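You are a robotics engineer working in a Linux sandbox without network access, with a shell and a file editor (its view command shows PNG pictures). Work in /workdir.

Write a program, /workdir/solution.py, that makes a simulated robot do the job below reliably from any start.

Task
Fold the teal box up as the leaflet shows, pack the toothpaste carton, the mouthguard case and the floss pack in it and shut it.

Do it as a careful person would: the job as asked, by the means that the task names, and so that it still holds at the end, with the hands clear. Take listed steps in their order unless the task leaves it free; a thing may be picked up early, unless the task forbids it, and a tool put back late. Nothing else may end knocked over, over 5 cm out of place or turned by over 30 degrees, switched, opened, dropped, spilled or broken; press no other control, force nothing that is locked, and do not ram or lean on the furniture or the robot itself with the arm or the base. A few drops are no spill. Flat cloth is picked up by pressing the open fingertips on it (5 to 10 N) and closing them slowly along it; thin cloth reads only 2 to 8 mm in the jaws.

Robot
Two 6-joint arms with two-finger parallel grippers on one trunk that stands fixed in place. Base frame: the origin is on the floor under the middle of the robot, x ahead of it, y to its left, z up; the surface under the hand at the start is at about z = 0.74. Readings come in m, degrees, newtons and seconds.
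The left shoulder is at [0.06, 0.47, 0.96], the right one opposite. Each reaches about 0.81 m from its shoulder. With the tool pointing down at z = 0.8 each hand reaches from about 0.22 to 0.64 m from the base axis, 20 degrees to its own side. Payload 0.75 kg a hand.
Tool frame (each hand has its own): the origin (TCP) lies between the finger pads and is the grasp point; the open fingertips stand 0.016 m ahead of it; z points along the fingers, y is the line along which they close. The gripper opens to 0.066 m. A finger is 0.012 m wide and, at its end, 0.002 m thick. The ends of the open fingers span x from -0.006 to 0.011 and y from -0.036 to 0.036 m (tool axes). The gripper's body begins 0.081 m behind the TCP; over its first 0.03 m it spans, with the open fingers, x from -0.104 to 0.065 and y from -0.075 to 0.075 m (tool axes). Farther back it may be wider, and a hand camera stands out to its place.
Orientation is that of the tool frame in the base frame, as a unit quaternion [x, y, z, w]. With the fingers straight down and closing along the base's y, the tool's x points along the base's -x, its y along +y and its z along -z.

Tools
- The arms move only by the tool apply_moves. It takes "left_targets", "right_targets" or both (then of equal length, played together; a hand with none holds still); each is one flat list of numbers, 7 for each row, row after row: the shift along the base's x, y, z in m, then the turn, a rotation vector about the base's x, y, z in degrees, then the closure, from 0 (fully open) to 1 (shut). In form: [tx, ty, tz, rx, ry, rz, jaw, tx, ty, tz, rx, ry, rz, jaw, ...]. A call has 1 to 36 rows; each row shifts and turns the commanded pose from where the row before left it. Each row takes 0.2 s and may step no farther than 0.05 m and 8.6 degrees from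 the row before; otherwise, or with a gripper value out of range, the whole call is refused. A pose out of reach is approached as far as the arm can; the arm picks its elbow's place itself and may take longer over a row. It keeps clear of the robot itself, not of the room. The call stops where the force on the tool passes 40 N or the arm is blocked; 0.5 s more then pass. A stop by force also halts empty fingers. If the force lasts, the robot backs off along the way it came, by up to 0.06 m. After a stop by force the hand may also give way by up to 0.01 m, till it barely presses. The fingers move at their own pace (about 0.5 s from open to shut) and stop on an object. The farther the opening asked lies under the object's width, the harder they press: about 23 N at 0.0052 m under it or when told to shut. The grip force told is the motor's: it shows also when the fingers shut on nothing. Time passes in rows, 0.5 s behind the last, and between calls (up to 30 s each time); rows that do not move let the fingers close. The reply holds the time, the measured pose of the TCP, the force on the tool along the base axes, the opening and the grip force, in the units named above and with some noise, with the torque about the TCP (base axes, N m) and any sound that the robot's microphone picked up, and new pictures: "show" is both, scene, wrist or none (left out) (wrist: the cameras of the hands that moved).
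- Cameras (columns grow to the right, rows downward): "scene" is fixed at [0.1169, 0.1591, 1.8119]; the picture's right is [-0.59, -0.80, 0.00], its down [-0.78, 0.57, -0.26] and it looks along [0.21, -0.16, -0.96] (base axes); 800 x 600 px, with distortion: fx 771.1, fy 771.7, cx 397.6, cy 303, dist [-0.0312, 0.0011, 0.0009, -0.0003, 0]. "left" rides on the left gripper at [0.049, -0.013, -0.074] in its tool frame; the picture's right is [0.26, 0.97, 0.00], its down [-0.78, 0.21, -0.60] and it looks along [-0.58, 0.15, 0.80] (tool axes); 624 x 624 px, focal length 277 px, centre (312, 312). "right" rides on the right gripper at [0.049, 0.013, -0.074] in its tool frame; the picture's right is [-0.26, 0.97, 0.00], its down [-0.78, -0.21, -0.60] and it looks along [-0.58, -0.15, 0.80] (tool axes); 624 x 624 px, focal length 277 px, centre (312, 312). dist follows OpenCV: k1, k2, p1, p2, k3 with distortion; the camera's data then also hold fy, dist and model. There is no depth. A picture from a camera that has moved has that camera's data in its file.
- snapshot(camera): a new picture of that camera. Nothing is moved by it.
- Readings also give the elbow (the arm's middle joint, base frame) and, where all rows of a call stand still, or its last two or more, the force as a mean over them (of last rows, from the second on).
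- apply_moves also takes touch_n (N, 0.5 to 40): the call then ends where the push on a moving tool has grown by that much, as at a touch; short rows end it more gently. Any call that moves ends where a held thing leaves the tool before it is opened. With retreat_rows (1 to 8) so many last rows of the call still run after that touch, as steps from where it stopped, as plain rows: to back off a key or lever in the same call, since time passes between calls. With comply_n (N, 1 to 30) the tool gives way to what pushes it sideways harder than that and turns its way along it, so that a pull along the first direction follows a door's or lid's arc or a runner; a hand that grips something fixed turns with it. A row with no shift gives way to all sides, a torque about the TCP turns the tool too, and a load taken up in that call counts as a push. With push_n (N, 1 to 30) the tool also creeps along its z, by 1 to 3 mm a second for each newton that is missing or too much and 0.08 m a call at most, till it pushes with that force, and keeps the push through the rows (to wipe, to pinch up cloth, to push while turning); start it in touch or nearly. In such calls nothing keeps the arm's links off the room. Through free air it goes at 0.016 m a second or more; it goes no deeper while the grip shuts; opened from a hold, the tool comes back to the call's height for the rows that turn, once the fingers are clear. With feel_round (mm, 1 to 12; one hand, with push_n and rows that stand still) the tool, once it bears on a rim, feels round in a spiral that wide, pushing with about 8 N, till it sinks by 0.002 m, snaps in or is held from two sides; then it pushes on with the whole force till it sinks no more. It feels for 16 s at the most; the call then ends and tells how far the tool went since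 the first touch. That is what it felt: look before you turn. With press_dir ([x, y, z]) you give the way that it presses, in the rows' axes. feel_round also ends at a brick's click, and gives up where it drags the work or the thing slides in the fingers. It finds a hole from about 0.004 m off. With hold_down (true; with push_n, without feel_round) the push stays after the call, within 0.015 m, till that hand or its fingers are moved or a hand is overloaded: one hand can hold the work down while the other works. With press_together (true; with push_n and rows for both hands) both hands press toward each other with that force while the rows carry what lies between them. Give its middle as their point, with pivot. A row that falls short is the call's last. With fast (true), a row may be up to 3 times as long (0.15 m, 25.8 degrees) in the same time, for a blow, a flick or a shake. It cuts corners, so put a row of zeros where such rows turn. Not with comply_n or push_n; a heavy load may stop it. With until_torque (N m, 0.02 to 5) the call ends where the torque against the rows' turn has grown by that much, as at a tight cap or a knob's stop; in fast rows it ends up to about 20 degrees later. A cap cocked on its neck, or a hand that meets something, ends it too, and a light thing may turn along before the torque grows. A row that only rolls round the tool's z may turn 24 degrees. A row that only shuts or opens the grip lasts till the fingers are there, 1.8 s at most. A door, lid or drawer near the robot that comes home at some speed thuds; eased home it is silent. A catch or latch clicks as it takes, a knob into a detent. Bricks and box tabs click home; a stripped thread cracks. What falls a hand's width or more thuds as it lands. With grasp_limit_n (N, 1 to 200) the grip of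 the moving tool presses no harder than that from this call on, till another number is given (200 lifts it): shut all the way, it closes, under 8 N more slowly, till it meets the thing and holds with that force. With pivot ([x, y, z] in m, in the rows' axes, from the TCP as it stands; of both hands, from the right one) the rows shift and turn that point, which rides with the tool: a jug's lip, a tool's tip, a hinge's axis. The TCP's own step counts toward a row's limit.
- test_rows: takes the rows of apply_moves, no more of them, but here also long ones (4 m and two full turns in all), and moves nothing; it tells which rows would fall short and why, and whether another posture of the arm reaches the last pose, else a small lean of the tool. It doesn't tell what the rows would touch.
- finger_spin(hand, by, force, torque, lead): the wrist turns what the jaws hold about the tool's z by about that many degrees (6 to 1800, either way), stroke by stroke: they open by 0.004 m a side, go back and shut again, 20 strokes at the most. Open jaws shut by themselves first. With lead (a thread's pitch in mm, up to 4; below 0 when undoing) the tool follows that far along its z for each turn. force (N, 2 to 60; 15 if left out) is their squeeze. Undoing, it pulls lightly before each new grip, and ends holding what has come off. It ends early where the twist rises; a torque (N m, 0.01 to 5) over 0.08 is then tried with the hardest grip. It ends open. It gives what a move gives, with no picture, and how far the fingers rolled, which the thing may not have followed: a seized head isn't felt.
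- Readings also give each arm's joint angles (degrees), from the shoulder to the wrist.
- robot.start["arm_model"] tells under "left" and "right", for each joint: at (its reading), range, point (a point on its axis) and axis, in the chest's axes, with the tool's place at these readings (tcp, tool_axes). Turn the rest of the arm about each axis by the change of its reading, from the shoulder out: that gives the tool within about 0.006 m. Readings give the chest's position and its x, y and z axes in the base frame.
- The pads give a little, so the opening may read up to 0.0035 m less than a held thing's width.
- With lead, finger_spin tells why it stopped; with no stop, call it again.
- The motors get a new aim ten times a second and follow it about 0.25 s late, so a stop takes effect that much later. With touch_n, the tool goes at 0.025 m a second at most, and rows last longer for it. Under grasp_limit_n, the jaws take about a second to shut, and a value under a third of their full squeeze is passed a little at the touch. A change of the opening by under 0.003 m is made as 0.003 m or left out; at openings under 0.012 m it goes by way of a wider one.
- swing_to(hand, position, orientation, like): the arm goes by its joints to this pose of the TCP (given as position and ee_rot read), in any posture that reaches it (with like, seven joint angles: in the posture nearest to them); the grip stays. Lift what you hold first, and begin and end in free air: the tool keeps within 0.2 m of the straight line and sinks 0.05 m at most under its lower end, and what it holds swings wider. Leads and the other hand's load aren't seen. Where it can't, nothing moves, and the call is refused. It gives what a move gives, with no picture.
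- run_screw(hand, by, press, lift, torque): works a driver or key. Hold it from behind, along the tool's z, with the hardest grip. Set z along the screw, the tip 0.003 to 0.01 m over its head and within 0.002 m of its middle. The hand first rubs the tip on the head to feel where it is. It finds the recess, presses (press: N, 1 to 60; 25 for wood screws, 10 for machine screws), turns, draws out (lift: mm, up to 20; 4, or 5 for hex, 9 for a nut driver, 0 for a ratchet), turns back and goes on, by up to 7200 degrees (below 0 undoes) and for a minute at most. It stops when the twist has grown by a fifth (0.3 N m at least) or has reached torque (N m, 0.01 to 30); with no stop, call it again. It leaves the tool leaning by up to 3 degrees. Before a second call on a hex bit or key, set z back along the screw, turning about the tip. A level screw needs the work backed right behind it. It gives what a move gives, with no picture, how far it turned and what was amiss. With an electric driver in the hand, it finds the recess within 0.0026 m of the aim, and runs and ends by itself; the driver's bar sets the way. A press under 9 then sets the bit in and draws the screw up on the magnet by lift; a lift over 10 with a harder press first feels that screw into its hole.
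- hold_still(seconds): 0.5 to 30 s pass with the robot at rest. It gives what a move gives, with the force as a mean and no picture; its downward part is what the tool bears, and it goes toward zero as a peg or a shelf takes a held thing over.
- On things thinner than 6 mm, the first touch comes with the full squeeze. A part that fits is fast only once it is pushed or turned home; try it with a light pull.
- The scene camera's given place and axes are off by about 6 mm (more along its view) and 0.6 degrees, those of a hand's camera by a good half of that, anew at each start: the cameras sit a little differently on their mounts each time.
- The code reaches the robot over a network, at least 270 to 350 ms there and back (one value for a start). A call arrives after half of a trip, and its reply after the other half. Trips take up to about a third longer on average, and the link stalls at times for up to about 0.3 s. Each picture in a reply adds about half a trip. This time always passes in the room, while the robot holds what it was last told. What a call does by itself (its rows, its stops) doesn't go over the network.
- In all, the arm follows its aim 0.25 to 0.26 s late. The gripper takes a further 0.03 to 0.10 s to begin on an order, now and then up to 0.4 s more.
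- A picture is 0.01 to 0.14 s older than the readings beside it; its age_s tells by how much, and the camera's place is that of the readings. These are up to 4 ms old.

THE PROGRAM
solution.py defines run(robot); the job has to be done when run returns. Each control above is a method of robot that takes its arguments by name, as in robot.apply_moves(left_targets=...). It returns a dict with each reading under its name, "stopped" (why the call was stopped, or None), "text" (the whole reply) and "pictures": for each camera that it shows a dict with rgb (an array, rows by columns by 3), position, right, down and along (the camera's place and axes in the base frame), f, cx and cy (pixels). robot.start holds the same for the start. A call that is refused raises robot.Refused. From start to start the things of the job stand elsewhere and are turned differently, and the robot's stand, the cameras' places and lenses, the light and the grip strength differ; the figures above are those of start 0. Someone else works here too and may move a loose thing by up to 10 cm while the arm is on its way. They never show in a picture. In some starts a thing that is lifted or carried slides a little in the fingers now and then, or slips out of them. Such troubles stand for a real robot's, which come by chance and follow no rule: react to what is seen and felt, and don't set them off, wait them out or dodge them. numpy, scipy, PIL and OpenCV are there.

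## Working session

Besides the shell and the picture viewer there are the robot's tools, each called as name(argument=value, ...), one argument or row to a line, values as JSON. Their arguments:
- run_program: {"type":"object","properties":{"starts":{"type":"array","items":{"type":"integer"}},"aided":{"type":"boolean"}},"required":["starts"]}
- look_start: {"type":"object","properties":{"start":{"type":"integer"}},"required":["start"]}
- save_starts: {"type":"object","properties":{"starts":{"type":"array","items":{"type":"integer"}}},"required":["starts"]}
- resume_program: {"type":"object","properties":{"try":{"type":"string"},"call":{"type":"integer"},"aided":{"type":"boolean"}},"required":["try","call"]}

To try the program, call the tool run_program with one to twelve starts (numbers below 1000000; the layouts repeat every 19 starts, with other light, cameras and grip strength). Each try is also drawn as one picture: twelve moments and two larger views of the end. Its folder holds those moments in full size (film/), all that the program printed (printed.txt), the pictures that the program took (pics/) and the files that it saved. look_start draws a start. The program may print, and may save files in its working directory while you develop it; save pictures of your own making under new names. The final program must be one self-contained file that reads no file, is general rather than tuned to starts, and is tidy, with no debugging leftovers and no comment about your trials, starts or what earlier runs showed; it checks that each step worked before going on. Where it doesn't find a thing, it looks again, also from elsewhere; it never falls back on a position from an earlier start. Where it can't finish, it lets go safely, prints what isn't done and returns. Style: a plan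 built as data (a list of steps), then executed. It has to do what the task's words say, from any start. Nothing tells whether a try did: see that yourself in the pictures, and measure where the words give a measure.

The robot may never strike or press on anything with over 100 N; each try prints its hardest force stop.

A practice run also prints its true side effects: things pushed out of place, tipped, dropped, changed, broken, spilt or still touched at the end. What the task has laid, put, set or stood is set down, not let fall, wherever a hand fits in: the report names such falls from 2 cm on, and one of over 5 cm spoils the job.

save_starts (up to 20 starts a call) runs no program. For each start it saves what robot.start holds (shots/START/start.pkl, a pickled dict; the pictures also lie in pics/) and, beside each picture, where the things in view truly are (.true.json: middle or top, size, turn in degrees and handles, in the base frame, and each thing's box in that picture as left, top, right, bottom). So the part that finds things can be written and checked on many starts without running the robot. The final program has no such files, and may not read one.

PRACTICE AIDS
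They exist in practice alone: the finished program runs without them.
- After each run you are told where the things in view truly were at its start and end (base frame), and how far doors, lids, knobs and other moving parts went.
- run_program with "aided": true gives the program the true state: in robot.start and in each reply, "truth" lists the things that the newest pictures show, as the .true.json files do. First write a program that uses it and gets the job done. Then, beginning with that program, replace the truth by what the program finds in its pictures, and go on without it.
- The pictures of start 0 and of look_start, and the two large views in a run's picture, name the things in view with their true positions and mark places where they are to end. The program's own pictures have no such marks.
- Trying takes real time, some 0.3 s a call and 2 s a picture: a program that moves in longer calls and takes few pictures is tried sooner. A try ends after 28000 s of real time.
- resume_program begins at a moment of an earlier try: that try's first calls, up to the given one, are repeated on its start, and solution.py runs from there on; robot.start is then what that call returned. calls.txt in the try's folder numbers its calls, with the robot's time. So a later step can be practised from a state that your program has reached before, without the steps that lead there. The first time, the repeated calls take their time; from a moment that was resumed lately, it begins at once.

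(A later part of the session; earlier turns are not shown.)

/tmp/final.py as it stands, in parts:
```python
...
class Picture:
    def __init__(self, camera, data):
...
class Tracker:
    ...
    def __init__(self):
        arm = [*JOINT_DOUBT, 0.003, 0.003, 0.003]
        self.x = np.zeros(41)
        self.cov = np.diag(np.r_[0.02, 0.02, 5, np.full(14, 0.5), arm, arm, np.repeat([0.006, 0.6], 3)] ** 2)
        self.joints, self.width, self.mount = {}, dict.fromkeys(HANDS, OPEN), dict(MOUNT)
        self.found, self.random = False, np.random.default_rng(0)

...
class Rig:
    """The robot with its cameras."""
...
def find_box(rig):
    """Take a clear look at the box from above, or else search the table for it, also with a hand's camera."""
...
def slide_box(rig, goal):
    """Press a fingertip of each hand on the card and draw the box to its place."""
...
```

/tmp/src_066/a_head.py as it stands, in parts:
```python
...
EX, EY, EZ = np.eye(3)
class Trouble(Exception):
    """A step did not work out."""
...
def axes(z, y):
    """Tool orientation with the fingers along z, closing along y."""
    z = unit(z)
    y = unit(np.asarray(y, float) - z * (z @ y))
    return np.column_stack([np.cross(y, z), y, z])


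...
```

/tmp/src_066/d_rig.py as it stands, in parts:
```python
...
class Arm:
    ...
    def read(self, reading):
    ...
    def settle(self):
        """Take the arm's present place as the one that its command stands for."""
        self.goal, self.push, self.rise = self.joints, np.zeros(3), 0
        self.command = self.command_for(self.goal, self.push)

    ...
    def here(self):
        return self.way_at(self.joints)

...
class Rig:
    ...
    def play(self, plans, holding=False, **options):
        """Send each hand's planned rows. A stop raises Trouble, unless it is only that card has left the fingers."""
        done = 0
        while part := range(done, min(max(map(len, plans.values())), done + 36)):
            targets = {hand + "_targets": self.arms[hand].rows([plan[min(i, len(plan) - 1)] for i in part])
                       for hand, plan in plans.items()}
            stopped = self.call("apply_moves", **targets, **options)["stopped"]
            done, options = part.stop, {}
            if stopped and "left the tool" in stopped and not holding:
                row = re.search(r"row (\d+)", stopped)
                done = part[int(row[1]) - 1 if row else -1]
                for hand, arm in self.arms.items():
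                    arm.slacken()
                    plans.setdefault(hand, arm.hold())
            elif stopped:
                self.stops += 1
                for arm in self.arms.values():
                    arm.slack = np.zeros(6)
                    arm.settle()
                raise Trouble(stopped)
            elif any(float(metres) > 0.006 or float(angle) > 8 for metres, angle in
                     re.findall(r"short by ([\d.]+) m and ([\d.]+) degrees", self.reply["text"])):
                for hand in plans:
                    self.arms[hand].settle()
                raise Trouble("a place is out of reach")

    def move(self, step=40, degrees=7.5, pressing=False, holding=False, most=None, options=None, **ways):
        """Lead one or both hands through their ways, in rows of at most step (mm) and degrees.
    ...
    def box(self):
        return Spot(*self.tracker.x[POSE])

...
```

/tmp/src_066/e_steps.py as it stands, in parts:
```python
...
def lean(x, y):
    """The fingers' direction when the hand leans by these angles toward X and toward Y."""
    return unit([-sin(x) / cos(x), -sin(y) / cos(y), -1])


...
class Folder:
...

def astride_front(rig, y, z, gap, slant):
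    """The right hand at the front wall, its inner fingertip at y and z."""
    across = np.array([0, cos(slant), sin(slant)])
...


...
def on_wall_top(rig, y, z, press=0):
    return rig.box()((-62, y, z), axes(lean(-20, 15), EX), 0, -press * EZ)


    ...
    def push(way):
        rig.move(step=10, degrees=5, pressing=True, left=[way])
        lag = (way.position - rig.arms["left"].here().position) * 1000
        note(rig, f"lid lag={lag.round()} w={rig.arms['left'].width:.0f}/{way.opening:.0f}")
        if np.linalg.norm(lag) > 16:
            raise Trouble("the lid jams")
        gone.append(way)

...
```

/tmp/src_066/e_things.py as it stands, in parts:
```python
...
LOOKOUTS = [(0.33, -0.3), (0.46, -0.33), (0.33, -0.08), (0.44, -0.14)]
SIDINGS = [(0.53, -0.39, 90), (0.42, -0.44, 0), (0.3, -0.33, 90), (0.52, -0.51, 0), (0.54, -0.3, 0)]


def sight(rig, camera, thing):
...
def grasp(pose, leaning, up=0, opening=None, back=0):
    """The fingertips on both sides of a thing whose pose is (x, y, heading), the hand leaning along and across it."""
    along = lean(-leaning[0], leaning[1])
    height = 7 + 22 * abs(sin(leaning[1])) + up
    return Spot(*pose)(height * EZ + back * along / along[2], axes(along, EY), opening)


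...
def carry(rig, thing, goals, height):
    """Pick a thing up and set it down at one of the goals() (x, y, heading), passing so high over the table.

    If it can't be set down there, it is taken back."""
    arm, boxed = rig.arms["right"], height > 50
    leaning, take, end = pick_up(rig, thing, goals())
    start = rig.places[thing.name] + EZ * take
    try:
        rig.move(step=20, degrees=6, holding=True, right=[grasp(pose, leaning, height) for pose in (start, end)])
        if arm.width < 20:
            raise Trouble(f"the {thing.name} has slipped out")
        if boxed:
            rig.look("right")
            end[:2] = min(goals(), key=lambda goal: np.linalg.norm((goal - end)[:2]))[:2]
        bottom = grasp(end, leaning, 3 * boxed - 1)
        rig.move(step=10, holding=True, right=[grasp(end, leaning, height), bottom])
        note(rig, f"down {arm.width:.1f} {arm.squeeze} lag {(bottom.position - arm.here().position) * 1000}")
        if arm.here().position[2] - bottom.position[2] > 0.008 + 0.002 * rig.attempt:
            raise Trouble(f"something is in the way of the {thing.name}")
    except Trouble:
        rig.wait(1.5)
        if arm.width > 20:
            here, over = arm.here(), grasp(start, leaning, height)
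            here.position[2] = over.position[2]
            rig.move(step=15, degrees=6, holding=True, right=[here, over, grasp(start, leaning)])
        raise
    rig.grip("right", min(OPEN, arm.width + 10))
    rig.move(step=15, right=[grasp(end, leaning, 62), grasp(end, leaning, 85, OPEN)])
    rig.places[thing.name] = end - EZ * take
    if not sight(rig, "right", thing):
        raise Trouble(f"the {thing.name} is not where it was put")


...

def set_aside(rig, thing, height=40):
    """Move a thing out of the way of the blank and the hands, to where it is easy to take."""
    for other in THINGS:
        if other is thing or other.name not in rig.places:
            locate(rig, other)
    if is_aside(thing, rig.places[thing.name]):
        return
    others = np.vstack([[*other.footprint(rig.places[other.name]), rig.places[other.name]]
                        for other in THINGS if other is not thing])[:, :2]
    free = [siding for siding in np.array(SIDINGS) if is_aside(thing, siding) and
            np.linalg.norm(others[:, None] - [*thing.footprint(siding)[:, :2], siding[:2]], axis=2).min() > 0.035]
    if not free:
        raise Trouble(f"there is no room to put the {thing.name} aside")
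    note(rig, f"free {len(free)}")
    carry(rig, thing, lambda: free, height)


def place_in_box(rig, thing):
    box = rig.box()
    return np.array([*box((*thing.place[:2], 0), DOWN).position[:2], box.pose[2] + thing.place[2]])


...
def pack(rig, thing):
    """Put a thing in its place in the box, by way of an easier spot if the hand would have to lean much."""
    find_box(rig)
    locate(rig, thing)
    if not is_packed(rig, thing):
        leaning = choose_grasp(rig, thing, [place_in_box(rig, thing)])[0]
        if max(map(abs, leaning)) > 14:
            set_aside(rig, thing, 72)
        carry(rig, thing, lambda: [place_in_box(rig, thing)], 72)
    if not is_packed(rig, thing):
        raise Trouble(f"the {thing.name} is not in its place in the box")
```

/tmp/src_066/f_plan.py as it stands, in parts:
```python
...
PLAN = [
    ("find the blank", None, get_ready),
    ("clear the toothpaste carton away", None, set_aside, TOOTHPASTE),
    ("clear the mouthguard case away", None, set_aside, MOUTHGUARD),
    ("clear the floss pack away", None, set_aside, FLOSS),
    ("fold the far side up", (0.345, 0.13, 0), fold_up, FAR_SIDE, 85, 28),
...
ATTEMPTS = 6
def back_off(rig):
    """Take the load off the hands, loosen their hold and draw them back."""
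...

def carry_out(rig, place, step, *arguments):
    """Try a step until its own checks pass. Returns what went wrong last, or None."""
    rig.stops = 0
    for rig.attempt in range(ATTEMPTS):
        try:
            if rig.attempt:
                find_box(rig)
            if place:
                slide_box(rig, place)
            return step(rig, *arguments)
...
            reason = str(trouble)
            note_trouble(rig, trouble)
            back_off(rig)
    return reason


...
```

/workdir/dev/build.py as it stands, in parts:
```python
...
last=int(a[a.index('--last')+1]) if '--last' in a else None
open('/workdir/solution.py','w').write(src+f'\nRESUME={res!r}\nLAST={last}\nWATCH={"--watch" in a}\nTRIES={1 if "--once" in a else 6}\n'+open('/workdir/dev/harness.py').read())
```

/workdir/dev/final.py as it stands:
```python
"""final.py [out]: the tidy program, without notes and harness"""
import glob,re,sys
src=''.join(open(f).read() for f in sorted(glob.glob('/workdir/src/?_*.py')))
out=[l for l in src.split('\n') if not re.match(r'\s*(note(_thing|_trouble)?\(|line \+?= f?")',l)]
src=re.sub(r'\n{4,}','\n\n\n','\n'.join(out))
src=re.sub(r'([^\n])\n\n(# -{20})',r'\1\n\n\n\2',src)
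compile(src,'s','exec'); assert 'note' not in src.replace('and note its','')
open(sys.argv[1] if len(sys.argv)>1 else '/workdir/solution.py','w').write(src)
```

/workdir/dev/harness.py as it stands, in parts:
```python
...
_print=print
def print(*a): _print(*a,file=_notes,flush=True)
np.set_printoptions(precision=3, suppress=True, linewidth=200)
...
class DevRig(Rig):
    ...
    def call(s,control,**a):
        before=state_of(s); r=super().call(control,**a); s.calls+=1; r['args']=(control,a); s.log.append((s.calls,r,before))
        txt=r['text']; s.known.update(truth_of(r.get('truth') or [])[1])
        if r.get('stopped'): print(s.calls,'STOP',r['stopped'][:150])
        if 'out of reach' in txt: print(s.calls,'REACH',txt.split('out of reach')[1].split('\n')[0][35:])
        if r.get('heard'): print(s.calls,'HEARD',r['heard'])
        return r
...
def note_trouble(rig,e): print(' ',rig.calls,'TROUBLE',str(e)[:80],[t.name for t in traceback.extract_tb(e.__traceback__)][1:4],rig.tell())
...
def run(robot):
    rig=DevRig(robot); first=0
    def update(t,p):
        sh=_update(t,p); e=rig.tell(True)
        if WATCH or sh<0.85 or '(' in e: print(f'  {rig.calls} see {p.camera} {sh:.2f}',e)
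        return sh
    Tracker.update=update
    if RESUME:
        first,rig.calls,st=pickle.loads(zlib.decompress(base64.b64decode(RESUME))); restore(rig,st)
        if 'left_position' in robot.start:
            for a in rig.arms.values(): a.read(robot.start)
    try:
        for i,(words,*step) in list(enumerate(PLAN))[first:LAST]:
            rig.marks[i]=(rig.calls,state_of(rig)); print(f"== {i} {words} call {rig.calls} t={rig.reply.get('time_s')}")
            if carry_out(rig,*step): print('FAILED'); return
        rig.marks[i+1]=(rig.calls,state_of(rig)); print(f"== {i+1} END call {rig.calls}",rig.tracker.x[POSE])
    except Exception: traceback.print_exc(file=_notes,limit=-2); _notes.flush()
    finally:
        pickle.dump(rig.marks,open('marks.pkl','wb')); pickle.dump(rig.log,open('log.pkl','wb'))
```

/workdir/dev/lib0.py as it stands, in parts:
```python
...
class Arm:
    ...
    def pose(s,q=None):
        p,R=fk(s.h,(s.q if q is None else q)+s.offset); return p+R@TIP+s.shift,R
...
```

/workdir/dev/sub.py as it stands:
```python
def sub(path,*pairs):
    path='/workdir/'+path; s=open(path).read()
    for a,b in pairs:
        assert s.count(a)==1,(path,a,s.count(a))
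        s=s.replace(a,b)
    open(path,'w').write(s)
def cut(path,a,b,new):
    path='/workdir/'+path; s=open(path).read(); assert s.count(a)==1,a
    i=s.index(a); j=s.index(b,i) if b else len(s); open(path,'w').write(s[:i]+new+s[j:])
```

```bash
cd /workdir && cat > /tmp/e5.py <<'EOF'
exec(open('/workdir/dev/sub.py').read())
sub('src/d_rig.py',('''                for hand in plans:
                    self.arms[hand].settle()
                raise Trouble("a place is out of reach")''','''                for hand in plans:
                    if not self.arms[hand].push.any():
                        self.arms[hand].settle()
                raise Trouble("a place is out of reach")'''))
sub('src/e_steps.py',
('''def astride_front(rig, y, z, gap, slant):''','''def along_wall(rig, x):
    """X for a hand at the front wall, shifted to keep it clear of the robot's body and within its reach."""
    return x + np.clip(368 - 1000 * rig.box().pose[0], -6, 8)


def astride_front(rig, y, z, gap, slant):'''),
('''    return rig.box()(np.array([50, y, z]) - across * gap / 2, axes(lean(0, -slant), across), gap)''',
 '''    return rig.box()([along_wall(rig, 50), y, z] - across * gap / 2, axes(lean(0, -slant), across), gap)'''),
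("rig.box()((-62, y, z), axes(lean(-20, 15), EX)","rig.box()((along_wall(rig, -62), y, z), axes(lean(-20, 15), EX)"))
sub('src/e_things.py',("> 0.008 + 0.002 * rig.attempt","> 0.014 + 0.002 * rig.attempt"),
('''            here, over = arm.here(), grasp(start, leaning, height)
            here.position[2] = over.position[2]
            rig.move(step=15, degrees=6, holding=True, right=[here, over, grasp(start, leaning)])
''','''            up, over = arm.here(), grasp(start, leaning, height + 15)
            up.position[2] = over.position[2]
            for way in (up, over, grasp(start, leaning)):
                rig.move(step=15, degrees=6, holding=True, right=[way])
'''),
("set_aside(rig, thing, 72)","set_aside(rig, thing, OVER_WALLS)"),("[place_in_box(rig, thing)], 72)","[place_in_box(rig, thing)], OVER_WALLS)"),
("def set_aside(rig, thing, height=40):","def set_aside(rig, thing, height=OVER_THINGS):"),
("height > 50","height == OVER_WALLS"),
("(0.54, -0.3, 0)]\n","(0.54, -0.3, 0)]\nOVER_THINGS, OVER_WALLS = 44, 80\n"))
EOF
python3 /tmp/e5.py && S=205 python3 dev/dry.py 2>&1 | cut -c1-200 | grep -E "^(1|2|3|9|14|15|16) |Err"; for d in runs/06[56]*; do awk -v d=$(basename $d) '/^==/{s=$2} / down /{ if ($0 ~ /lag/) print d, "s" s, $0}' $d/notes.txt; done | sed -E 's/ +/ /g; s/\[ /[/' | awk '{z=$0; sub(/\].*/,"",z); n=split(z,a," "); if (a[n]+0 < -4.5) print}' | cut -c1-90; free -g | head -2; ls -la runs/066_start226/log.pkl
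```

```text
1 set_aside toothpaste carton t=26 {'r leaflet': (-29.9, 10)}
2 set_aside mouthguard case t=53 {}
3 set_aside floss pack t=80 {'r leaflet': (11.3, 6)}
9 lock_front_wall  t=577 {'r leaflet': (12.5, 5), 'hands': (20.8, 23), 'r inner wall': (8.3, 19), 'forearm': (33.6, 23)}
14 pack toothpaste carton t=949 {'r leaflet': (-29.4, 6)}
15 pack mouthguard case t=977 {}
16 pack floss pack t=1004 {}
065_start209 s15 866 down 54.3 7.7 lag [-2.199 -1.718 -5.011] [0.341 -0.016 1. 0. ]
066_start217 s15 867 down 54.3 7.6 lag [-2.257 -2.337 -10.993] [ 0.343 -0.013 -1. 0. ]
066_start226 s14 879 down 33.4 7.0 lag [-0.43 -2.322 -4.932] [0.342 -0.013 -1. 0. ]
               total        used        free      shared  buff/cache   available
Mem:               3           0           0           0           3           3
-rw-r--r-- 1 agent agent 243194984 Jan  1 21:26 runs/066_start226/log.pkl
```

```bash
cd /workdir && cat > /tmp/e6.py <<'EOF'
exec(open('/workdir/dev/sub.py').read())
cut('src/f_plan.py','def carry_out(',None,'''def carry_out(rig, words, place, step, *arguments):
    """Try a step until its own checks pass, backing off and looking afresh in between. Returns whether they did."""
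    rig.stops = 0
    for rig.attempt in range(ATTEMPTS):
        try:
            if rig.attempt:
                find_box(rig)
            if place:
                slide_box(rig, place)
            step(rig, *arguments)
            return True
        except (Trouble, rig.robot.Refused, np.linalg.LinAlgError) as trouble:
            print(f"Attempt {rig.attempt + 1} to {words} failed: {trouble}.")
            note_trouble(rig, trouble)
            back_off(rig)
    return False


def run(robot):
    rig = Rig(robot)
    for done, step in enumerate(PLAN):
        if not carry_out(rig, *step):
            print("Not done:", "; ".join(words for words, *_ in PLAN[done:]) + ".")
            return
    print("The box is folded, packed and shut.")
''')
sub('dev/harness.py',("if carry_out(rig,*step): print('FAILED')","if not carry_out(rig,words,*step): print('FAILED')"),
("def print(*a): _print(*a,file=_notes,flush=True)","def print(*a): str(a[0]).startswith('Attempt') or _print(*a,file=_notes,flush=True)\nclass _Jpg:\n    def __init__(s,a): s.b=cv2.imencode('.jpg',a,[cv2.IMWRITE_JPEG_QUALITY,96])[1]\n    def __reduce__(s): return eval,('__import__(\"cv2\").imdecode(b,1)',{'b':s.b})"),
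("s.log.append((s.calls,r,before))","s.log.append((s.calls,{**r,'pictures':{c:{**p,'rgb':_Jpg(p['rgb'])} for c,p in (r.get('pictures') or {}).items()}},before))"))
EOF
python3 /tmp/e6.py && python3 dev/final.py && cp -r src /tmp/src_067 && awk 'length>120' solution.py; wc -l solution.py; grep -n '#' solution.py | grep -v '# -----'; sed -n '/^# -* the plan/,$p' solution.py | head -48
```

```text
1790 solution.py
147:# name: parent, a point on the crease, the crease's axis, the outline in the flat blank (anticlockwise)
789:        # The fingers follow their orders a row sooner than the arm does.
997:# Where along the box each hand presses to slide it, how far it leans toward Y, and how its fingers close.
1278:# The right hand's path: Y and Z of its inner fingertip, its opening and its slant.
1429:# The angles of the back wall and the lid, how far out on the lid the finger pushes, and the hand's slant.
1432:# The angles of the lid and the flap, and how far out on the flap the other finger pushes.
1728:# What is to be done, where the box has to lie for it (x, y, yaw), the step and its arguments.
# ---------------------------------------------------------------- the plan

# What is to be done, where the box has to lie for it (x, y, yaw), the step and its arguments.
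PLAN = [
    ("find the blank", None, get_ready),
    ("clear the toothpaste carton away", None, set_aside, TOOTHPASTE),
    ("clear the mouthguard case away", None, set_aside, MOUTHGUARD),
    ("clear the floss pack away", None, set_aside, FLOSS),
    ("fold the far side up", (0.345, 0.13, 0), fold_up, FAR_SIDE, 85, 28),
    ("fold the near side up", (0.405, 0.16, 10), fold_up, NEAR_SIDE, 84, 28),
    ("fold the back ears in", (0.355, 0.045, 0), fold_ears, "back", 168),
    ("fold the front ears in", (0.345, -0.015, 0), fold_ears, "front", 152),
    ("lift the edge of the front wall", None, lift_inner_wall),
    ("roll the front wall over the ears and click it in", None, lock_front_wall),
    ("crease the lid's flap", (0.345, -0.04, 0), fold_up, FLAP, 56),
    ("crease the far wing", (0.345, -0.04, 0), fold_up, FAR_WING, 91, 30),
    ("crease the near wing", (0.39, 0.02, 0), fold_up, NEAR_WING, 90, 30),
    ("raise the back wall", (0.335, -0.02, 0), raise_back_wall),
    ("pack the toothpaste carton", None, pack, TOOTHPASTE),
    ("pack the mouthguard case", None, pack, MOUTHGUARD),
    ("pack the floss pack", None, pack, FLOSS),
    ("push the box within the left hand's reach", None, push_box, 0.1),
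    ("shut the lid", None, shut_lid),
]
ATTEMPTS = 6


def back_off(rig):
    """Take the load off the hands, loosen their hold and draw them back."""
    for hand, arm in rig.arms.items():
        here = arm.here()
        if here.position[2] < TABLE + 0.11:
            try:
                rig.move(**{hand: [here]})
                rig.grip(hand, min(OPEN, arm.width + 35) if arm.width > 1.5 else 0)
                rig.move(step=12, **{hand: [Way(here.position - 0.07 * here.rotation[:, 2], here.rotation)]})
            except Trouble:
                arm.settle()
    rig.tracker.may_have_slid(15)


def carry_out(rig, words, place, step, *arguments):
    """Try a step until its own checks pass, backing off and looking afresh in between. Returns whether they did."""
    rig.stops = 0
    for rig.attempt in range(ATTEMPTS):
        try:
            if rig.attempt:
                find_box(rig)
```

run_program(
  starts=[300,301,302,303,304,305,306,307,308,309,310,311],
  aided=false,
)

```text
start 300: the program ran to its end; ended at 1857 s after 980 calls; force stops 0; side effects: none; picture: runs/067_start300/film.png
truly, at the start (base frame, m): teal box middle [0.343, 0.145, 0.741], turned -28.0 degrees; toothpaste carton middle [0.272, -0.091, 0.753], turned -45.0 degrees; teal box inside top [0.344, 0.146, 0.743], turned -28.0 degrees; mouthguard case middle [0.534, -0.025, 0.752], turned -107.0 degrees; floss pack middle [0.491, -0.19, 0.75], turned 154.0 degrees; teal box back wall middle [0.391, 0.236, 0.741], turned to -0.0 degrees (shut 90.0, open 0.0); teal box left back ear middle [0.291, 0.288, 0.741], turned to 0.0 degrees (shut 90.0, open 0.0); teal box left side middle [0.243, 0.198, 0.741], turned to -0.0 degrees (shut 90.0, open 0.0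); teal box lid middle [0.437, 0.323, 0.741], turned to 0.0 degrees (shut 90.0, open 0.0); teal box inner wall middle [0.267, 0.001, 0.741], turned to -0.0 degrees (shut 90.0, open 0.0); teal box right back ear middle [0.491, 0.183, 0.741], turned to 0.0 degrees (shut 90.0, open 0.0); teal box left lid wing middle [0.348, 0.374, 0.741], turned to 0.0 degrees (shut 90.0, open 0.0); teal box right side middle [0.443, 0.092, 0.741], turned to -0.0 degrees (shut 90.0, open 0.0); teal box wall top middle [0.281, 0.027, 0.741], turned to -0.0 degrees (shut 90.0, open 0.0); teal box front wall middle [0.295, 0.054, 0.741], turned to -0.0 degrees (shut 90.0, open 0.0); teal box right front ear middle [0.395, 0.002, 0.741], turned to -0.0 degrees (shut 90.0, open 0.0)
truly, at the end (base frame, m): teal box middle [0.348, 0.1, 0.741], turned 3.0 degrees; toothpaste carton middle [0.347, 0.145, 0.756], turned -177.0 degrees; teal box inside top [0.348, 0.101, 0.743], turned 3.0 degrees; mouthguard case middle [0.377, 0.082, 0.755], turned -89.0 degrees; floss pack middle [0.302, 0.083, 0.753], turned 92.0 degrees; new sieve middle [0.3, -0.65, 0.766], turned -90.0 degrees
truly, parts that move: teal box back wall turns from 90 (shut) to 0 (open) degrees: -0 at the start, -2.4 to 90.5 on the way, 87.6 at the end; teal box left back ear turns from 90 (shut) to 0 (open) degrees: 0 at the start, -3.8 to 163.9 on the way, 89.5 at the end; teal box left side turns from 90 (shut) to 0 (open) degrees: -0 at the start, -0 to 137.3 on the way, 89.4 at the end; teal box lid turns from 90 (shut) to 0 (open) degrees: 0 at the start, -1.1 to 92.9 on the way, 92.9 at the end; teal box inner wall turns from 90 (shut) to 0 (open) degrees: -0 at the start, -0.1 to 122.7 on the way, 89.7 at the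 end; teal box right back ear turns from 90 (shut) to 0 (open) degrees: 0 at the start, -12.9 to 161.6 on the way, 93.9 at the end; teal box left lid wing turns from 90 (shut) to 0 (open) degrees: 0 at the start, 0 to 157 on the way, 88 at the end; teal box right side turns from 90 (shut) to 0 (open) degrees: -0 at the start, -0 to 142.5 on the way, 89.4 at the end
Attempt 1 to shut the lid failed: the lid jams.
The box is folded, packed and shut.

start 301: the program ran to its end; ended at 1741 s after 929 calls; force stops 0; side effects: none; picture: runs/067_start301/film.png
truly, at the start (base frame, m): teal box middle [0.378, 0.224, 0.741], turned -13.0 degrees; toothpaste carton middle [0.513, -0.199, 0.753], turned -40.0 degrees; teal box inside top [0.378, 0.226, 0.743], turned -13.0 degrees; mouthguard case middle [0.384, -0.248, 0.752], turned 115.0 degrees; floss pack middle [0.347, -0.098, 0.75], turned 156.0 degrees; teal box left front ear middle [0.245, 0.15, 0.741], turned to -0.0 degrees (shut 90.0, open 0.0); teal box wall top middle [0.348, 0.094, 0.741], turned to -0.0 degrees (shut 90.0, open 0.0); teal box inner wall middle [0.341, 0.066, 0.741], turned to -0.0 degrees (shut 90.0, open 0.0); teal box front wall middle [0.355, 0.124, 0.741], turned to -0.0 degrees (shut 90.0, open 0.0); teal box left side middle [0.268, 0.25, 0.741], turned to -0.0 degrees (shut 90.0, open 0.0); teal box right front ear middle [0.465, 0.099, 0.741], turned to -0.0 degrees (shut 90.0, open 0.0); teal box right side middle [0.488, 0.199, 0.741], turned to -0.0 degrees (shut 90.0, open 0.0); teal box left back ear middle [0.291, 0.349, 0.741], turned to 0.0 degrees (shut 90.0, open 0.0); teal box back wall middle [0.401, 0.325, 0.741], turned to -0.0 degrees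 (shut 90.0, open 0.0)
truly, at the end (base frame, m): teal box middle [0.347, 0.097, 0.741], turned 0.0 degrees; toothpaste carton middle [0.347, 0.144, 0.756], turned 1.0 degrees; teal box inside top [0.347, 0.098, 0.743], turned 0.0 degrees; mouthguard case middle [0.372, 0.077, 0.755], turned -94.0 degrees; floss pack middle [0.305, 0.079, 0.753], turned -179.0 degrees; new sieve middle [0.35, -0.6, 0.766], turned -90.0 degrees; teal box left lid wing middle [0.264, 0.101, 0.773], turned to 88.0 degrees (shut 90.0, open 0.0); teal box left back ear middle [0.29, 0.17, 0.768], turned to 89.5 degrees (shut 90.0, open 0.0); teal box left side middle [0.26, 0.097, 0.768], turned to 89.4 degrees (shut 90.0, open 0.0); teal box lid middle [0.347, 0.104, 0.794], turned to 93.0 degrees (shut 90.0, open 0.0); teal box back wall middle [0.347, 0.174, 0.768], turned to 87.6 degrees (shut 90.0, open 0.0); teal box wall top middle [0.347, 0.023, 0.795], turned to 88.4 degrees (shut 90.0, open 0.0); teal box lid flap middle [0.347, 0.031, 0.771], turned to 86.8 degrees (shut 90.0, open 0.0); teal box inner wall middle [0.347, 0.027, 0.769], turned to 90.9 degrees (shut 90.0, open 0.0); teal box right back ear middle [0.405, 0.17, 0.768], turned to 89.5 degrees (shut 90.0, open 0.0); teal box front wall middle [0.347, 0.02, 0.768], turned to 89.5 degrees (shut 90.0, open 0.0)
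truly, parts that move: teal box left front ear turns from 90 (shut) to 0 (open) degrees: -0 at the start, -18.7 to 152.2 on the way, 89.6 at the end; teal box wall top turns from 90 (shut) to 0 (open) degrees: -0 at the start, -0.4 to 89.4 on the way, 88.4 at the end; teal box inner wall turns from 90 (shut) to 0 (open) degrees: -0 at the start, -0 to 124.9 on the way, 90.9 at the end; teal box front wall turns from 90 (shut) to 0 (open) degrees: -0 at the start, -2.6 to 90.6 on the way, 89.5 at the end; teal box left side turns from 90 (shut) to 0 (open) degrees: -0 at the start, -0 to 144.8 on the way, 89.4 at the end; teal box right front ear turns from 90 (shut) to 0 (open) degrees: -0 at the start, -16.4 to 150 on the way, 89.6 at the end; teal box right side turns from 90 (shut) to 0 (open) degrees: -0 at the start, -0 to 143.9 on the way, 89.4 at the end; teal box left back ear turns from 90 (shut) to 0 (open) degrees: 0 at the start, -19 to 162.2 on the way, 89.5 at the end
Attempt 1 to clear the floss pack away failed: the floss pack has moved.
The box is folded, packed and shut.

start 302: the program ran to its end; ended at 1736 s after 873 calls; force stops 1, the hardest at 42 N; side effects: none; picture: runs/067_start302/film.png
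truly, at the start (base frame, m): teal box middle [0.3, 0.05, 0.741], turned 7.0 degrees; toothpaste carton middle [0.227, -0.228, 0.753], turned 95.0 degrees; teal box inside top [0.3, 0.051, 0.743], turned 7.0 degrees; mouthguard case middle [0.385, -0.273, 0.752], turned -102.0 degrees; floss pack middle [0.417, -0.183, 0.75], turned -33.0 degrees; teal box right side middle [0.412, 0.064, 0.741], turned to -0.0 degrees (shut 90.0, open 0.0); teal box front wall middle [0.313, -0.053, 0.741], turned to -0.0 degrees (shut 90.0, open 0.0); teal box right front ear middle [0.425, -0.038, 0.741], turned to -0.0 degrees (shut 90.0, open 0.0); teal box wall top middle [0.317, -0.082, 0.741], turned to -0.0 degrees (shut 90.0, open 0.0); teal box back wall middle [0.287, 0.152, 0.741], turned to -0.0 degrees (shut 90.0, open 0.0); teal box right back ear middle [0.399, 0.166, 0.741], turned to 0.0 degrees (shut 90.0, open 0.0); teal box inner wall middle [0.321, -0.112, 0.741], turned to -0.0 degrees (shut 90.0, open 0.0); teal box left side middle [0.188, 0.035, 0.741], turned to -0.0 degrees (shut 90.0, open 0.0); teal box left front ear middle [0.201, -0.066, 0.741], turned to -0.0 degrees (shut 90.0, open 0.0); leaflet middle [0.631, -0.005, 0.873], turned -101.0 degrees; teal box left back ear middle [0.175, 0.137, 0.741], turned to 0.0 degrees (shut 90.0, open 0.0)
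truly, at the end (base frame, m): teal box middle [0.347, 0.096, 0.741], turned -1.0 degrees; toothpaste carton middle [0.35, 0.139, 0.756], turned -1.0 degrees; teal box inside top [0.347, 0.097, 0.743], turned -1.0 degrees; mouthguard case middle [0.37, 0.076, 0.755], turned -93.0 degrees; floss pack middle [0.303, 0.078, 0.753], turned -89.0 degrees; new sieve middle [0.25, -0.7, 0.766], turned -90.0 degrees
truly, parts that move: teal box right side turns from 90 (shut) to 0 (open) degrees: -0 at the start, -0 to 143.9 on the way, 89.5 at the end; teal box front wall turns from 90 (shut) to 0 (open) degrees: -0 at the start, -2.3 to 90.6 on the way, 89.5 at the end; teal box right front ear turns from 90 (shut) to 0 (open) degrees: -0 at the start, -16.5 to 151.5 on the way, 89.6 at the end; teal box wall top turns from 90 (shut) to 0 (open) degrees: -0 at the start, -0.4 to 91.3 on the way, 90.5 at the end; teal box back wall turns from 90 (shut) to 0 (open) degrees: -0 at the start, -3.5 to 90.6 on the way, 87.7 at the end; teal box right back ear turns from 90 (shut) to 0 (open) degrees: 0 at the start, -16.8 to 160.4 on the way, 92.4 at the end; teal box inner wall turns from 90 (shut) to 0 (open) degrees: -0 at the start, -0 to 125.2 on the way, 88.7 at the end; teal box left side turns from 90 (shut) to 0 (open) degrees: -0 at the start, -0 to 146.2 on the way, 89.5 at the end
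The box is folded, packed and shut.

start 303: the program ran to its end; ended at 1830 s after 945 calls; force stops 0; side effects: none; picture: runs/067_start303/film.png
truly, at the start (base frame, m): teal box middle [0.373, 0.133, 0.741], turned 9.0 degrees; toothpaste carton middle [0.373, -0.138, 0.753], turned 19.0 degrees; teal box inside top [0.373, 0.134, 0.743], turned 9.0 degrees; mouthguard case middle [0.444, -0.232, 0.752], turned 106.0 degrees; floss pack middle [0.516, -0.096, 0.75], turned -11.0 degrees; teal box left side middle [0.262, 0.114, 0.741], turned to -0.0 degrees (shut 90.0, open 0.0); teal box front wall middle [0.39, 0.031, 0.741], turned to -0.0 degrees (shut 90.0, open 0.0); teal box left front ear middle [0.279, 0.013, 0.741], turned to -0.0 degrees (shut 90.0, open 0.0); teal box wall top middle [0.395, 0.001, 0.741], turned to -0.0 degrees (shut 90.0, open 0.0); teal box inner wall middle [0.4, -0.028, 0.741], turned to -0.0 degrees (shut 90.0, open 0.0); teal box back wall middle [0.356, 0.235, 0.741], turned to -0.0 degrees (shut 90.0, open 0.0); teal box left back ear middle [0.245, 0.215, 0.741], turned to 0.0 degrees (shut 90.0, open 0.0); teal box right side middle [0.485, 0.151, 0.741], turned to -0.0 degrees (shut 90.0, open 0.0); teal box right front ear middle [0.502, 0.05, 0.741], turned to -0.0 degrees (shut 90.0, open 0.0); teal box right back ear middle [0.468, 0.253, 0.741], turned to 0.0 degrees (shut 90.0, open 0.0); teal box lid middle [0.34, 0.331, 0.741], turned to 0.0 degrees (shut 90.0, open 0.0)
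truly, at the end (base frame, m): teal box middle [0.345, 0.092, 0.741], turned 0.0 degrees; toothpaste carton middle [0.344, 0.138, 0.756], turned 0.0 degrees; teal box inside top [0.345, 0.094, 0.743], turned 0.0 degrees; mouthguard case middle [0.369, 0.071, 0.755], turned 89.0 degrees; floss pack middle [0.304, 0.075, 0.753], turned 0.0 degrees; new sieve middle [0.3, -0.65, 0.766], turned -90.0 degrees
truly, parts that move: teal box left side turns from 90 (shut) to 0 (open) degrees: -0 at the start, -0 to 144.8 on the way, 89.5 at the end; teal box front wall turns from 90 (shut) to 0 (open) degrees: -0 at the start, -2.3 to 90.7 on the way, 89.5 at the end; teal box left front ear turns from 90 (shut) to 0 (open) degrees: -0 at the start, -18.8 to 151.4 on the way, 89.6 at the end; teal box wall top turns from 90 (shut) to 0 (open) degrees: -0 at the start, -4.4 to 87.9 on the way, 87.6 at the end; teal box inner wall turns from 90 (shut) to 0 (open) degrees: -0 at the start, -0 to 126.3 on the way, 91.6 at the end; teal box back wall turns from 90 (shut) to 0 (open) degrees: -0 at the start, -1.8 to 90.6 on the way, 87.7 at the end; teal box left back ear turns from 90 (shut) to 0 (open) degrees: 0 at the start, -19.1 to 162.8 on the way, 89.6 at the end; teal box right side turns from 90 (shut) to 0 (open) degrees: -0 at the start, -0 to 145.6 on the way, 89.5 at the end
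Attempt 1 to pack the toothpaste carton failed: the toothpaste carton has moved.
The box is folded, packed and shut.

start 304: the program ran to its end; ended at 2036 s after 1042 calls; force stops 1, the hardest at 47 N; side effects: none; picture: runs/067_start304/film.png
truly, at the start (base frame, m): teal box middle [0.332, 0.114, 0.741], turned -10.0 degrees; toothpaste carton middle [0.253, -0.136, 0.753], turned -16.0 degrees; teal box inside top [0.332, 0.116, 0.743], turned -10.0 degrees; mouthguard case middle [0.487, -0.256, 0.752], turned 124.0 degrees; floss pack middle [0.434, -0.159, 0.75], turned -126.0 degrees; teal box back wall middle [0.35, 0.216, 0.741], turned to -0.0 degrees (shut 90.0, open 0.0); teal box front wall middle [0.313, 0.013, 0.741], turned to -0.0 degrees (shut 90.0, open 0.0); teal box left side middle [0.22, 0.134, 0.741], turned to -0.0 degrees (shut 90.0, open 0.0); teal box right side middle [0.443, 0.094, 0.741], turned to -0.0 degrees (shut 90.0, open 0.0); teal box wall top middle [0.308, -0.017, 0.741], turned to -0.0 degrees (shut 90.0, open 0.0); teal box left back ear middle [0.239, 0.235, 0.741], turned to 0.0 degrees (shut 90.0, open 0.0); teal box right back ear middle [0.461, 0.195, 0.741], turned to 0.0 degrees (shut 90.0, open 0.0); teal box left front ear middle [0.202, 0.034, 0.741], turned to -0.0 degrees (shut 90.0, open 0.0); teal box right front ear middle [0.425, -0.007, 0.741], turned to -0.0 degrees (shut 90.0, open 0.0); teal box inner wall middle [0.303, -0.046, 0.741], turned to -0.0 degrees (shut 90.0, open 0.0); teal box lid middle [0.368, 0.312, 0.741], turned to 0.0 degrees (shut 90.0, open 0.0)
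truly, at the end (base frame, m): teal box middle [0.344, 0.096, 0.741], turned 0.0 degrees; toothpaste carton middle [0.343, 0.141, 0.756], turned 179.0 degrees; teal box inside top [0.344, 0.097, 0.743], turned 0.0 degrees; mouthguard case middle [0.366, 0.078, 0.755], turned -91.0 degrees; floss pack middle [0.302, 0.08, 0.753], turned -90.0 degrees; new sieve middle [0.3, -0.7, 0.766], turned -90.0 degrees
truly, parts that move: teal box back wall turns from 90 (shut) to 0 (open) degrees: -0 at the start, -2.4 to 90.6 on the way, 87.7 at the end; teal box front wall turns from 90 (shut) to 0 (open) degrees: -0 at the start, -1 to 91 on the way, 89.5 at the end; teal box left side turns from 90 (shut) to 0 (open) degrees: -0 at the start, -0 to 141.8 on the way, 89.6 at the end; teal box right side turns from 90 (shut) to 0 (open) degrees: -0 at the start, -0 to 145.4 on the way, 89.6 at the end; teal box wall top turns from 90 (shut) to 0 (open) degrees: -0 at the start, -0.4 to 93.6 on the way, 92.9 at the end; teal box left back ear turns from 90 (shut) to 0 (open) degrees: 0 at the start, -11.7 to 163 on the way, 89.5 at the end; teal box right back ear turns from 90 (shut) to 0 (open) degrees: 0 at the start, -20.6 to 161.2 on the way, 92.4 at the end; teal box left front ear turns from 90 (shut) to 0 (open) degrees: -0 at the start, -11.5 to 151.2 on the way, 89.6 at the end
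Attempt 1 to clear the mouthguard case away failed: stopped in row 11 (right hand): the held thing left the tool; the commanded pose is now the measured one.
Attempt 1 to crease the lid's flap failed: stopped in row 1 (left hand): the force on the tool passed its limit at 47 N (the readings are from after the stop); the commanded pose is now the measured one.
The box is folded, packed and shut.

start 305: the program ran to its end; ended at 1735 s after 900 calls; force stops 0; side effects: none; picture: runs/067_start305/film.png
truly, at the start (base frame, m): teal box middle [0.346, 0.132, 0.741], turned -2.0 degrees; toothpaste carton middle [0.464, -0.172, 0.753], turned -1.0 degrees; teal box inside top [0.346, 0.134, 0.743], turned -2.0 degrees; mouthguard case middle [0.338, -0.139, 0.752], turned -31.0 degrees; floss pack middle [0.526, -0.018, 0.75], turned 177.0 degrees; teal box left side middle [0.233, 0.136, 0.741], turned to -0.0 degrees (shut 90.0, open 0.0); teal box back wall middle [0.35, 0.235, 0.741], turned to -0.0 degrees (shut 90.0, open 0.0); teal box front wall middle [0.343, 0.029, 0.741], turned to -0.0 degrees (shut 90.0, open 0.0); teal box inner wall middle [0.341, -0.03, 0.741], turned to -0.0 degrees (shut 90.0, open 0.0); teal box right side middle [0.459, 0.128, 0.741], turned to -0.0 degrees (shut 90.0, open 0.0); teal box left back ear middle [0.237, 0.238, 0.741], turned to 0.0 degrees (shut 90.0, open 0.0); teal box wall top middle [0.342, -0.001, 0.741], turned to -0.0 degrees (shut 90.0, open 0.0); teal box left front ear middle [0.23, 0.033, 0.741], turned to -0.0 degrees (shut 90.0, open 0.0); teal box right back ear middle [0.463, 0.231, 0.741], turned to 0.0 degrees (shut 90.0, open 0.0); teal box right front ear middle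 [0.456, 0.026, 0.741], turned to -0.0 degrees (shut 90.0, open 0.0); teal box lid middle [0.353, 0.333, 0.741], turned to 0.0 degrees (shut 90.0, open 0.0)
truly, at the end (base frame, m): teal box middle [0.35, 0.101, 0.741], turned -1.0 degrees; toothpaste carton middle [0.35, 0.145, 0.756], turned 179.0 degrees; teal box inside top [0.35, 0.103, 0.743], turned -1.0 degrees; mouthguard case middle [0.376, 0.082, 0.755], turned 87.0 degrees; floss pack middle [0.306, 0.087, 0.753], turned 90.0 degrees; new sieve middle [0.25, -0.65, 0.766], turned -90.0 degrees
truly, parts that move: teal box left side turns from 90 (shut) to 0 (open) degrees: -0 at the start, -0 to 143.9 on the way, 89.7 at the end; teal box back wall turns from 90 (shut) to 0 (open) degrees: -0 at the start, -1.6 to 90.7 on the way, 87.8 at the end; teal box front wall turns from 90 (shut) to 0 (open) degrees: -0 at the start, -1.8 to 91.1 on the way, 89.5 at the end; teal box inner wall turns from 90 (shut) to 0 (open) degrees: -0 at the start, -0.1 to 124.9 on the way, 87.7 at the end; teal box right side turns from 90 (shut) to 0 (open) degrees: -0 at the start, -0 to 145.4 on the way, 89.7 at the end; teal box left back ear turns from 90 (shut) to 0 (open) degrees: 0 at the start, -16 to 163.8 on the way, 89.5 at the end; teal box wall top turns from 90 (shut) to 0 (open) degrees: -0 at the start, -0.1 to 92.4 on the way, 91.5 at the end; teal box left front ear turns from 90 (shut) to 0 (open) degrees: -0 at the start, -15.8 to 152 on the way, 89.6 at the end
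Attempt 1 to clear the floss pack away failed: stopped in row 6 (right hand): the held thing left the tool; the commanded pose is now the measured one.
The box is folded, packed and shut.

start 306: the program ran to its end; ended at 1744 s after 924 calls; force stops 1, the hardest at 40 N; side effects: none; picture: runs/067_start306/film.png
truly, at the start (base frame, m): teal box middle [0.325, 0.129, 0.741], turned 12.0 degrees; toothpaste carton middle [0.444, -0.095, 0.753], turned -7.0 degrees; teal box inside top [0.325, 0.131, 0.743], turned 12.0 degrees; mouthguard case middle [0.409, -0.198, 0.752], turned 62.0 degrees; floss pack middle [0.527, -0.234, 0.75], turned -80.0 degrees; teal box front wall middle [0.348, 0.029, 0.741], turned to -0.0 degrees (shut 90.0, open 0.0); teal box wall top middle [0.354, -0.001, 0.741], turned to -0.0 degrees (shut 90.0, open 0.0); teal box right side middle [0.436, 0.154, 0.741], turned to -0.0 degrees (shut 90.0, open 0.0); teal box left side middle [0.215, 0.105, 0.741], turned to -0.0 degrees (shut 90.0, open 0.0); teal box back wall middle [0.303, 0.23, 0.741], turned to -0.0 degrees (shut 90.0, open 0.0); teal box right front ear middle [0.458, 0.054, 0.741], turned to -0.0 degrees (shut 90.0, open 0.0); teal box inner wall middle [0.36, -0.029, 0.741], turned to -0.0 degrees (shut 90.0, open 0.0); teal box left front ear middle [0.237, 0.005, 0.741], turned to -0.0 degrees (shut 90.0, open 0.0); teal box right back ear middle [0.413, 0.254, 0.741], turned to 0.0 degrees (shut 90.0, open 0.0); teal box left back ear middle [0.193, 0.205, 0.741], turned to 0.0 degrees (shut 90.0, open 0.0); teal box lid middle [0.282, 0.326, 0.741], turned to 0.0 degrees (shut 90.0, open 0.0)
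truly, at the end (base frame, m): teal box middle [0.349, 0.1, 0.741], turned 0.0 degrees; toothpaste carton middle [0.349, 0.146, 0.756], turned 0.0 degrees; teal box inside top [0.349, 0.102, 0.743], turned 0.0 degrees; mouthguard case middle [0.375, 0.082, 0.755], turned 89.0 degrees; floss pack middle [0.309, 0.084, 0.753], turned -90.0 degrees; teal box left lid wing middle [0.267, 0.105, 0.772], turned to 88.1 degrees (shut 90.0, open 0.0); teal box left back ear middle [0.292, 0.174, 0.768], turned to 89.5 degrees (shut 90.0, open 0.0); teal box left side middle [0.263, 0.101, 0.768], turned to 89.6 degrees (shut 90.0, open 0.0); new sieve middle [0.3, -0.65, 0.766], turned -90.0 degrees; teal box lid middle [0.349, 0.107, 0.793], turned to 93.8 degrees (shut 90.0, open 0.0); teal box back wall middle [0.35, 0.178, 0.768], turned to 87.7 degrees (shut 90.0, open 0.0); teal box wall top middle [0.349, 0.026, 0.794], turned to 92.9 degrees (shut 90.0, open 0.0); teal box lid flap middle [0.349, 0.035, 0.769], turned to 85.9 degrees (shut 90.0, open 0.0); teal box inner wall middle [0.349, 0.03, 0.768], turned to 86.3 degrees (shut 90.0, open 0.0); teal box right back ear middle [0.407, 0.173, 0.768], turned to 89.5 degrees (shut 90.0, open 0.0); teal box front wall middle [0.349, 0.023, 0.768], turned to 89.5 degrees (shut 90.0, open 0.0)
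truly, parts that move: teal box front wall turns from 90 (shut) to 0 (open) degrees: -0 at the start, -4.5 to 90.9 on the way, 89.5 at the end; teal box wall top turns from 90 (shut) to 0 (open) degrees: -0 at the start, -4.6 to 93.5 on the way, 92.9 at the end; teal box right side turns from 90 (shut) to 0 (open) degrees: -0 at the start, -0 to 143.8 on the way, 89.6 at the end; teal box left side turns from 90 (shut) to 0 (open) degrees: -0 at the start, -0 to 143.2 on the way, 89.6 at the end; teal box back wall turns from 90 (shut) to 0 (open) degrees: -0 at the start, -3 to 90.6 on the way, 87.7 at the end; teal box right front ear turns from 90 (shut) to 0 (open) degrees: -0 at the start, -16.4 to 152.5 on the way, 89.6 at the end; teal box inner wall turns from 90 (shut) to 0 (open) degrees: -0 at the start, -0.1 to 124.2 on the way, 86.3 at the end; teal box left front ear turns from 90 (shut) to 0 (open) degrees: -0 at the start, -14.4 to 152.4 on the way, 89.6 at the end
Attempt 1 to clear the toothpaste carton away failed: the toothpaste carton has moved.
Attempt 1 to fold the near side up failed: stopped in row 1 (left hand): the force on the tool passed its limit at 40 N (the readings are from after the stop); the commanded pose is now the measured one.
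The box is folded, packed and shut.

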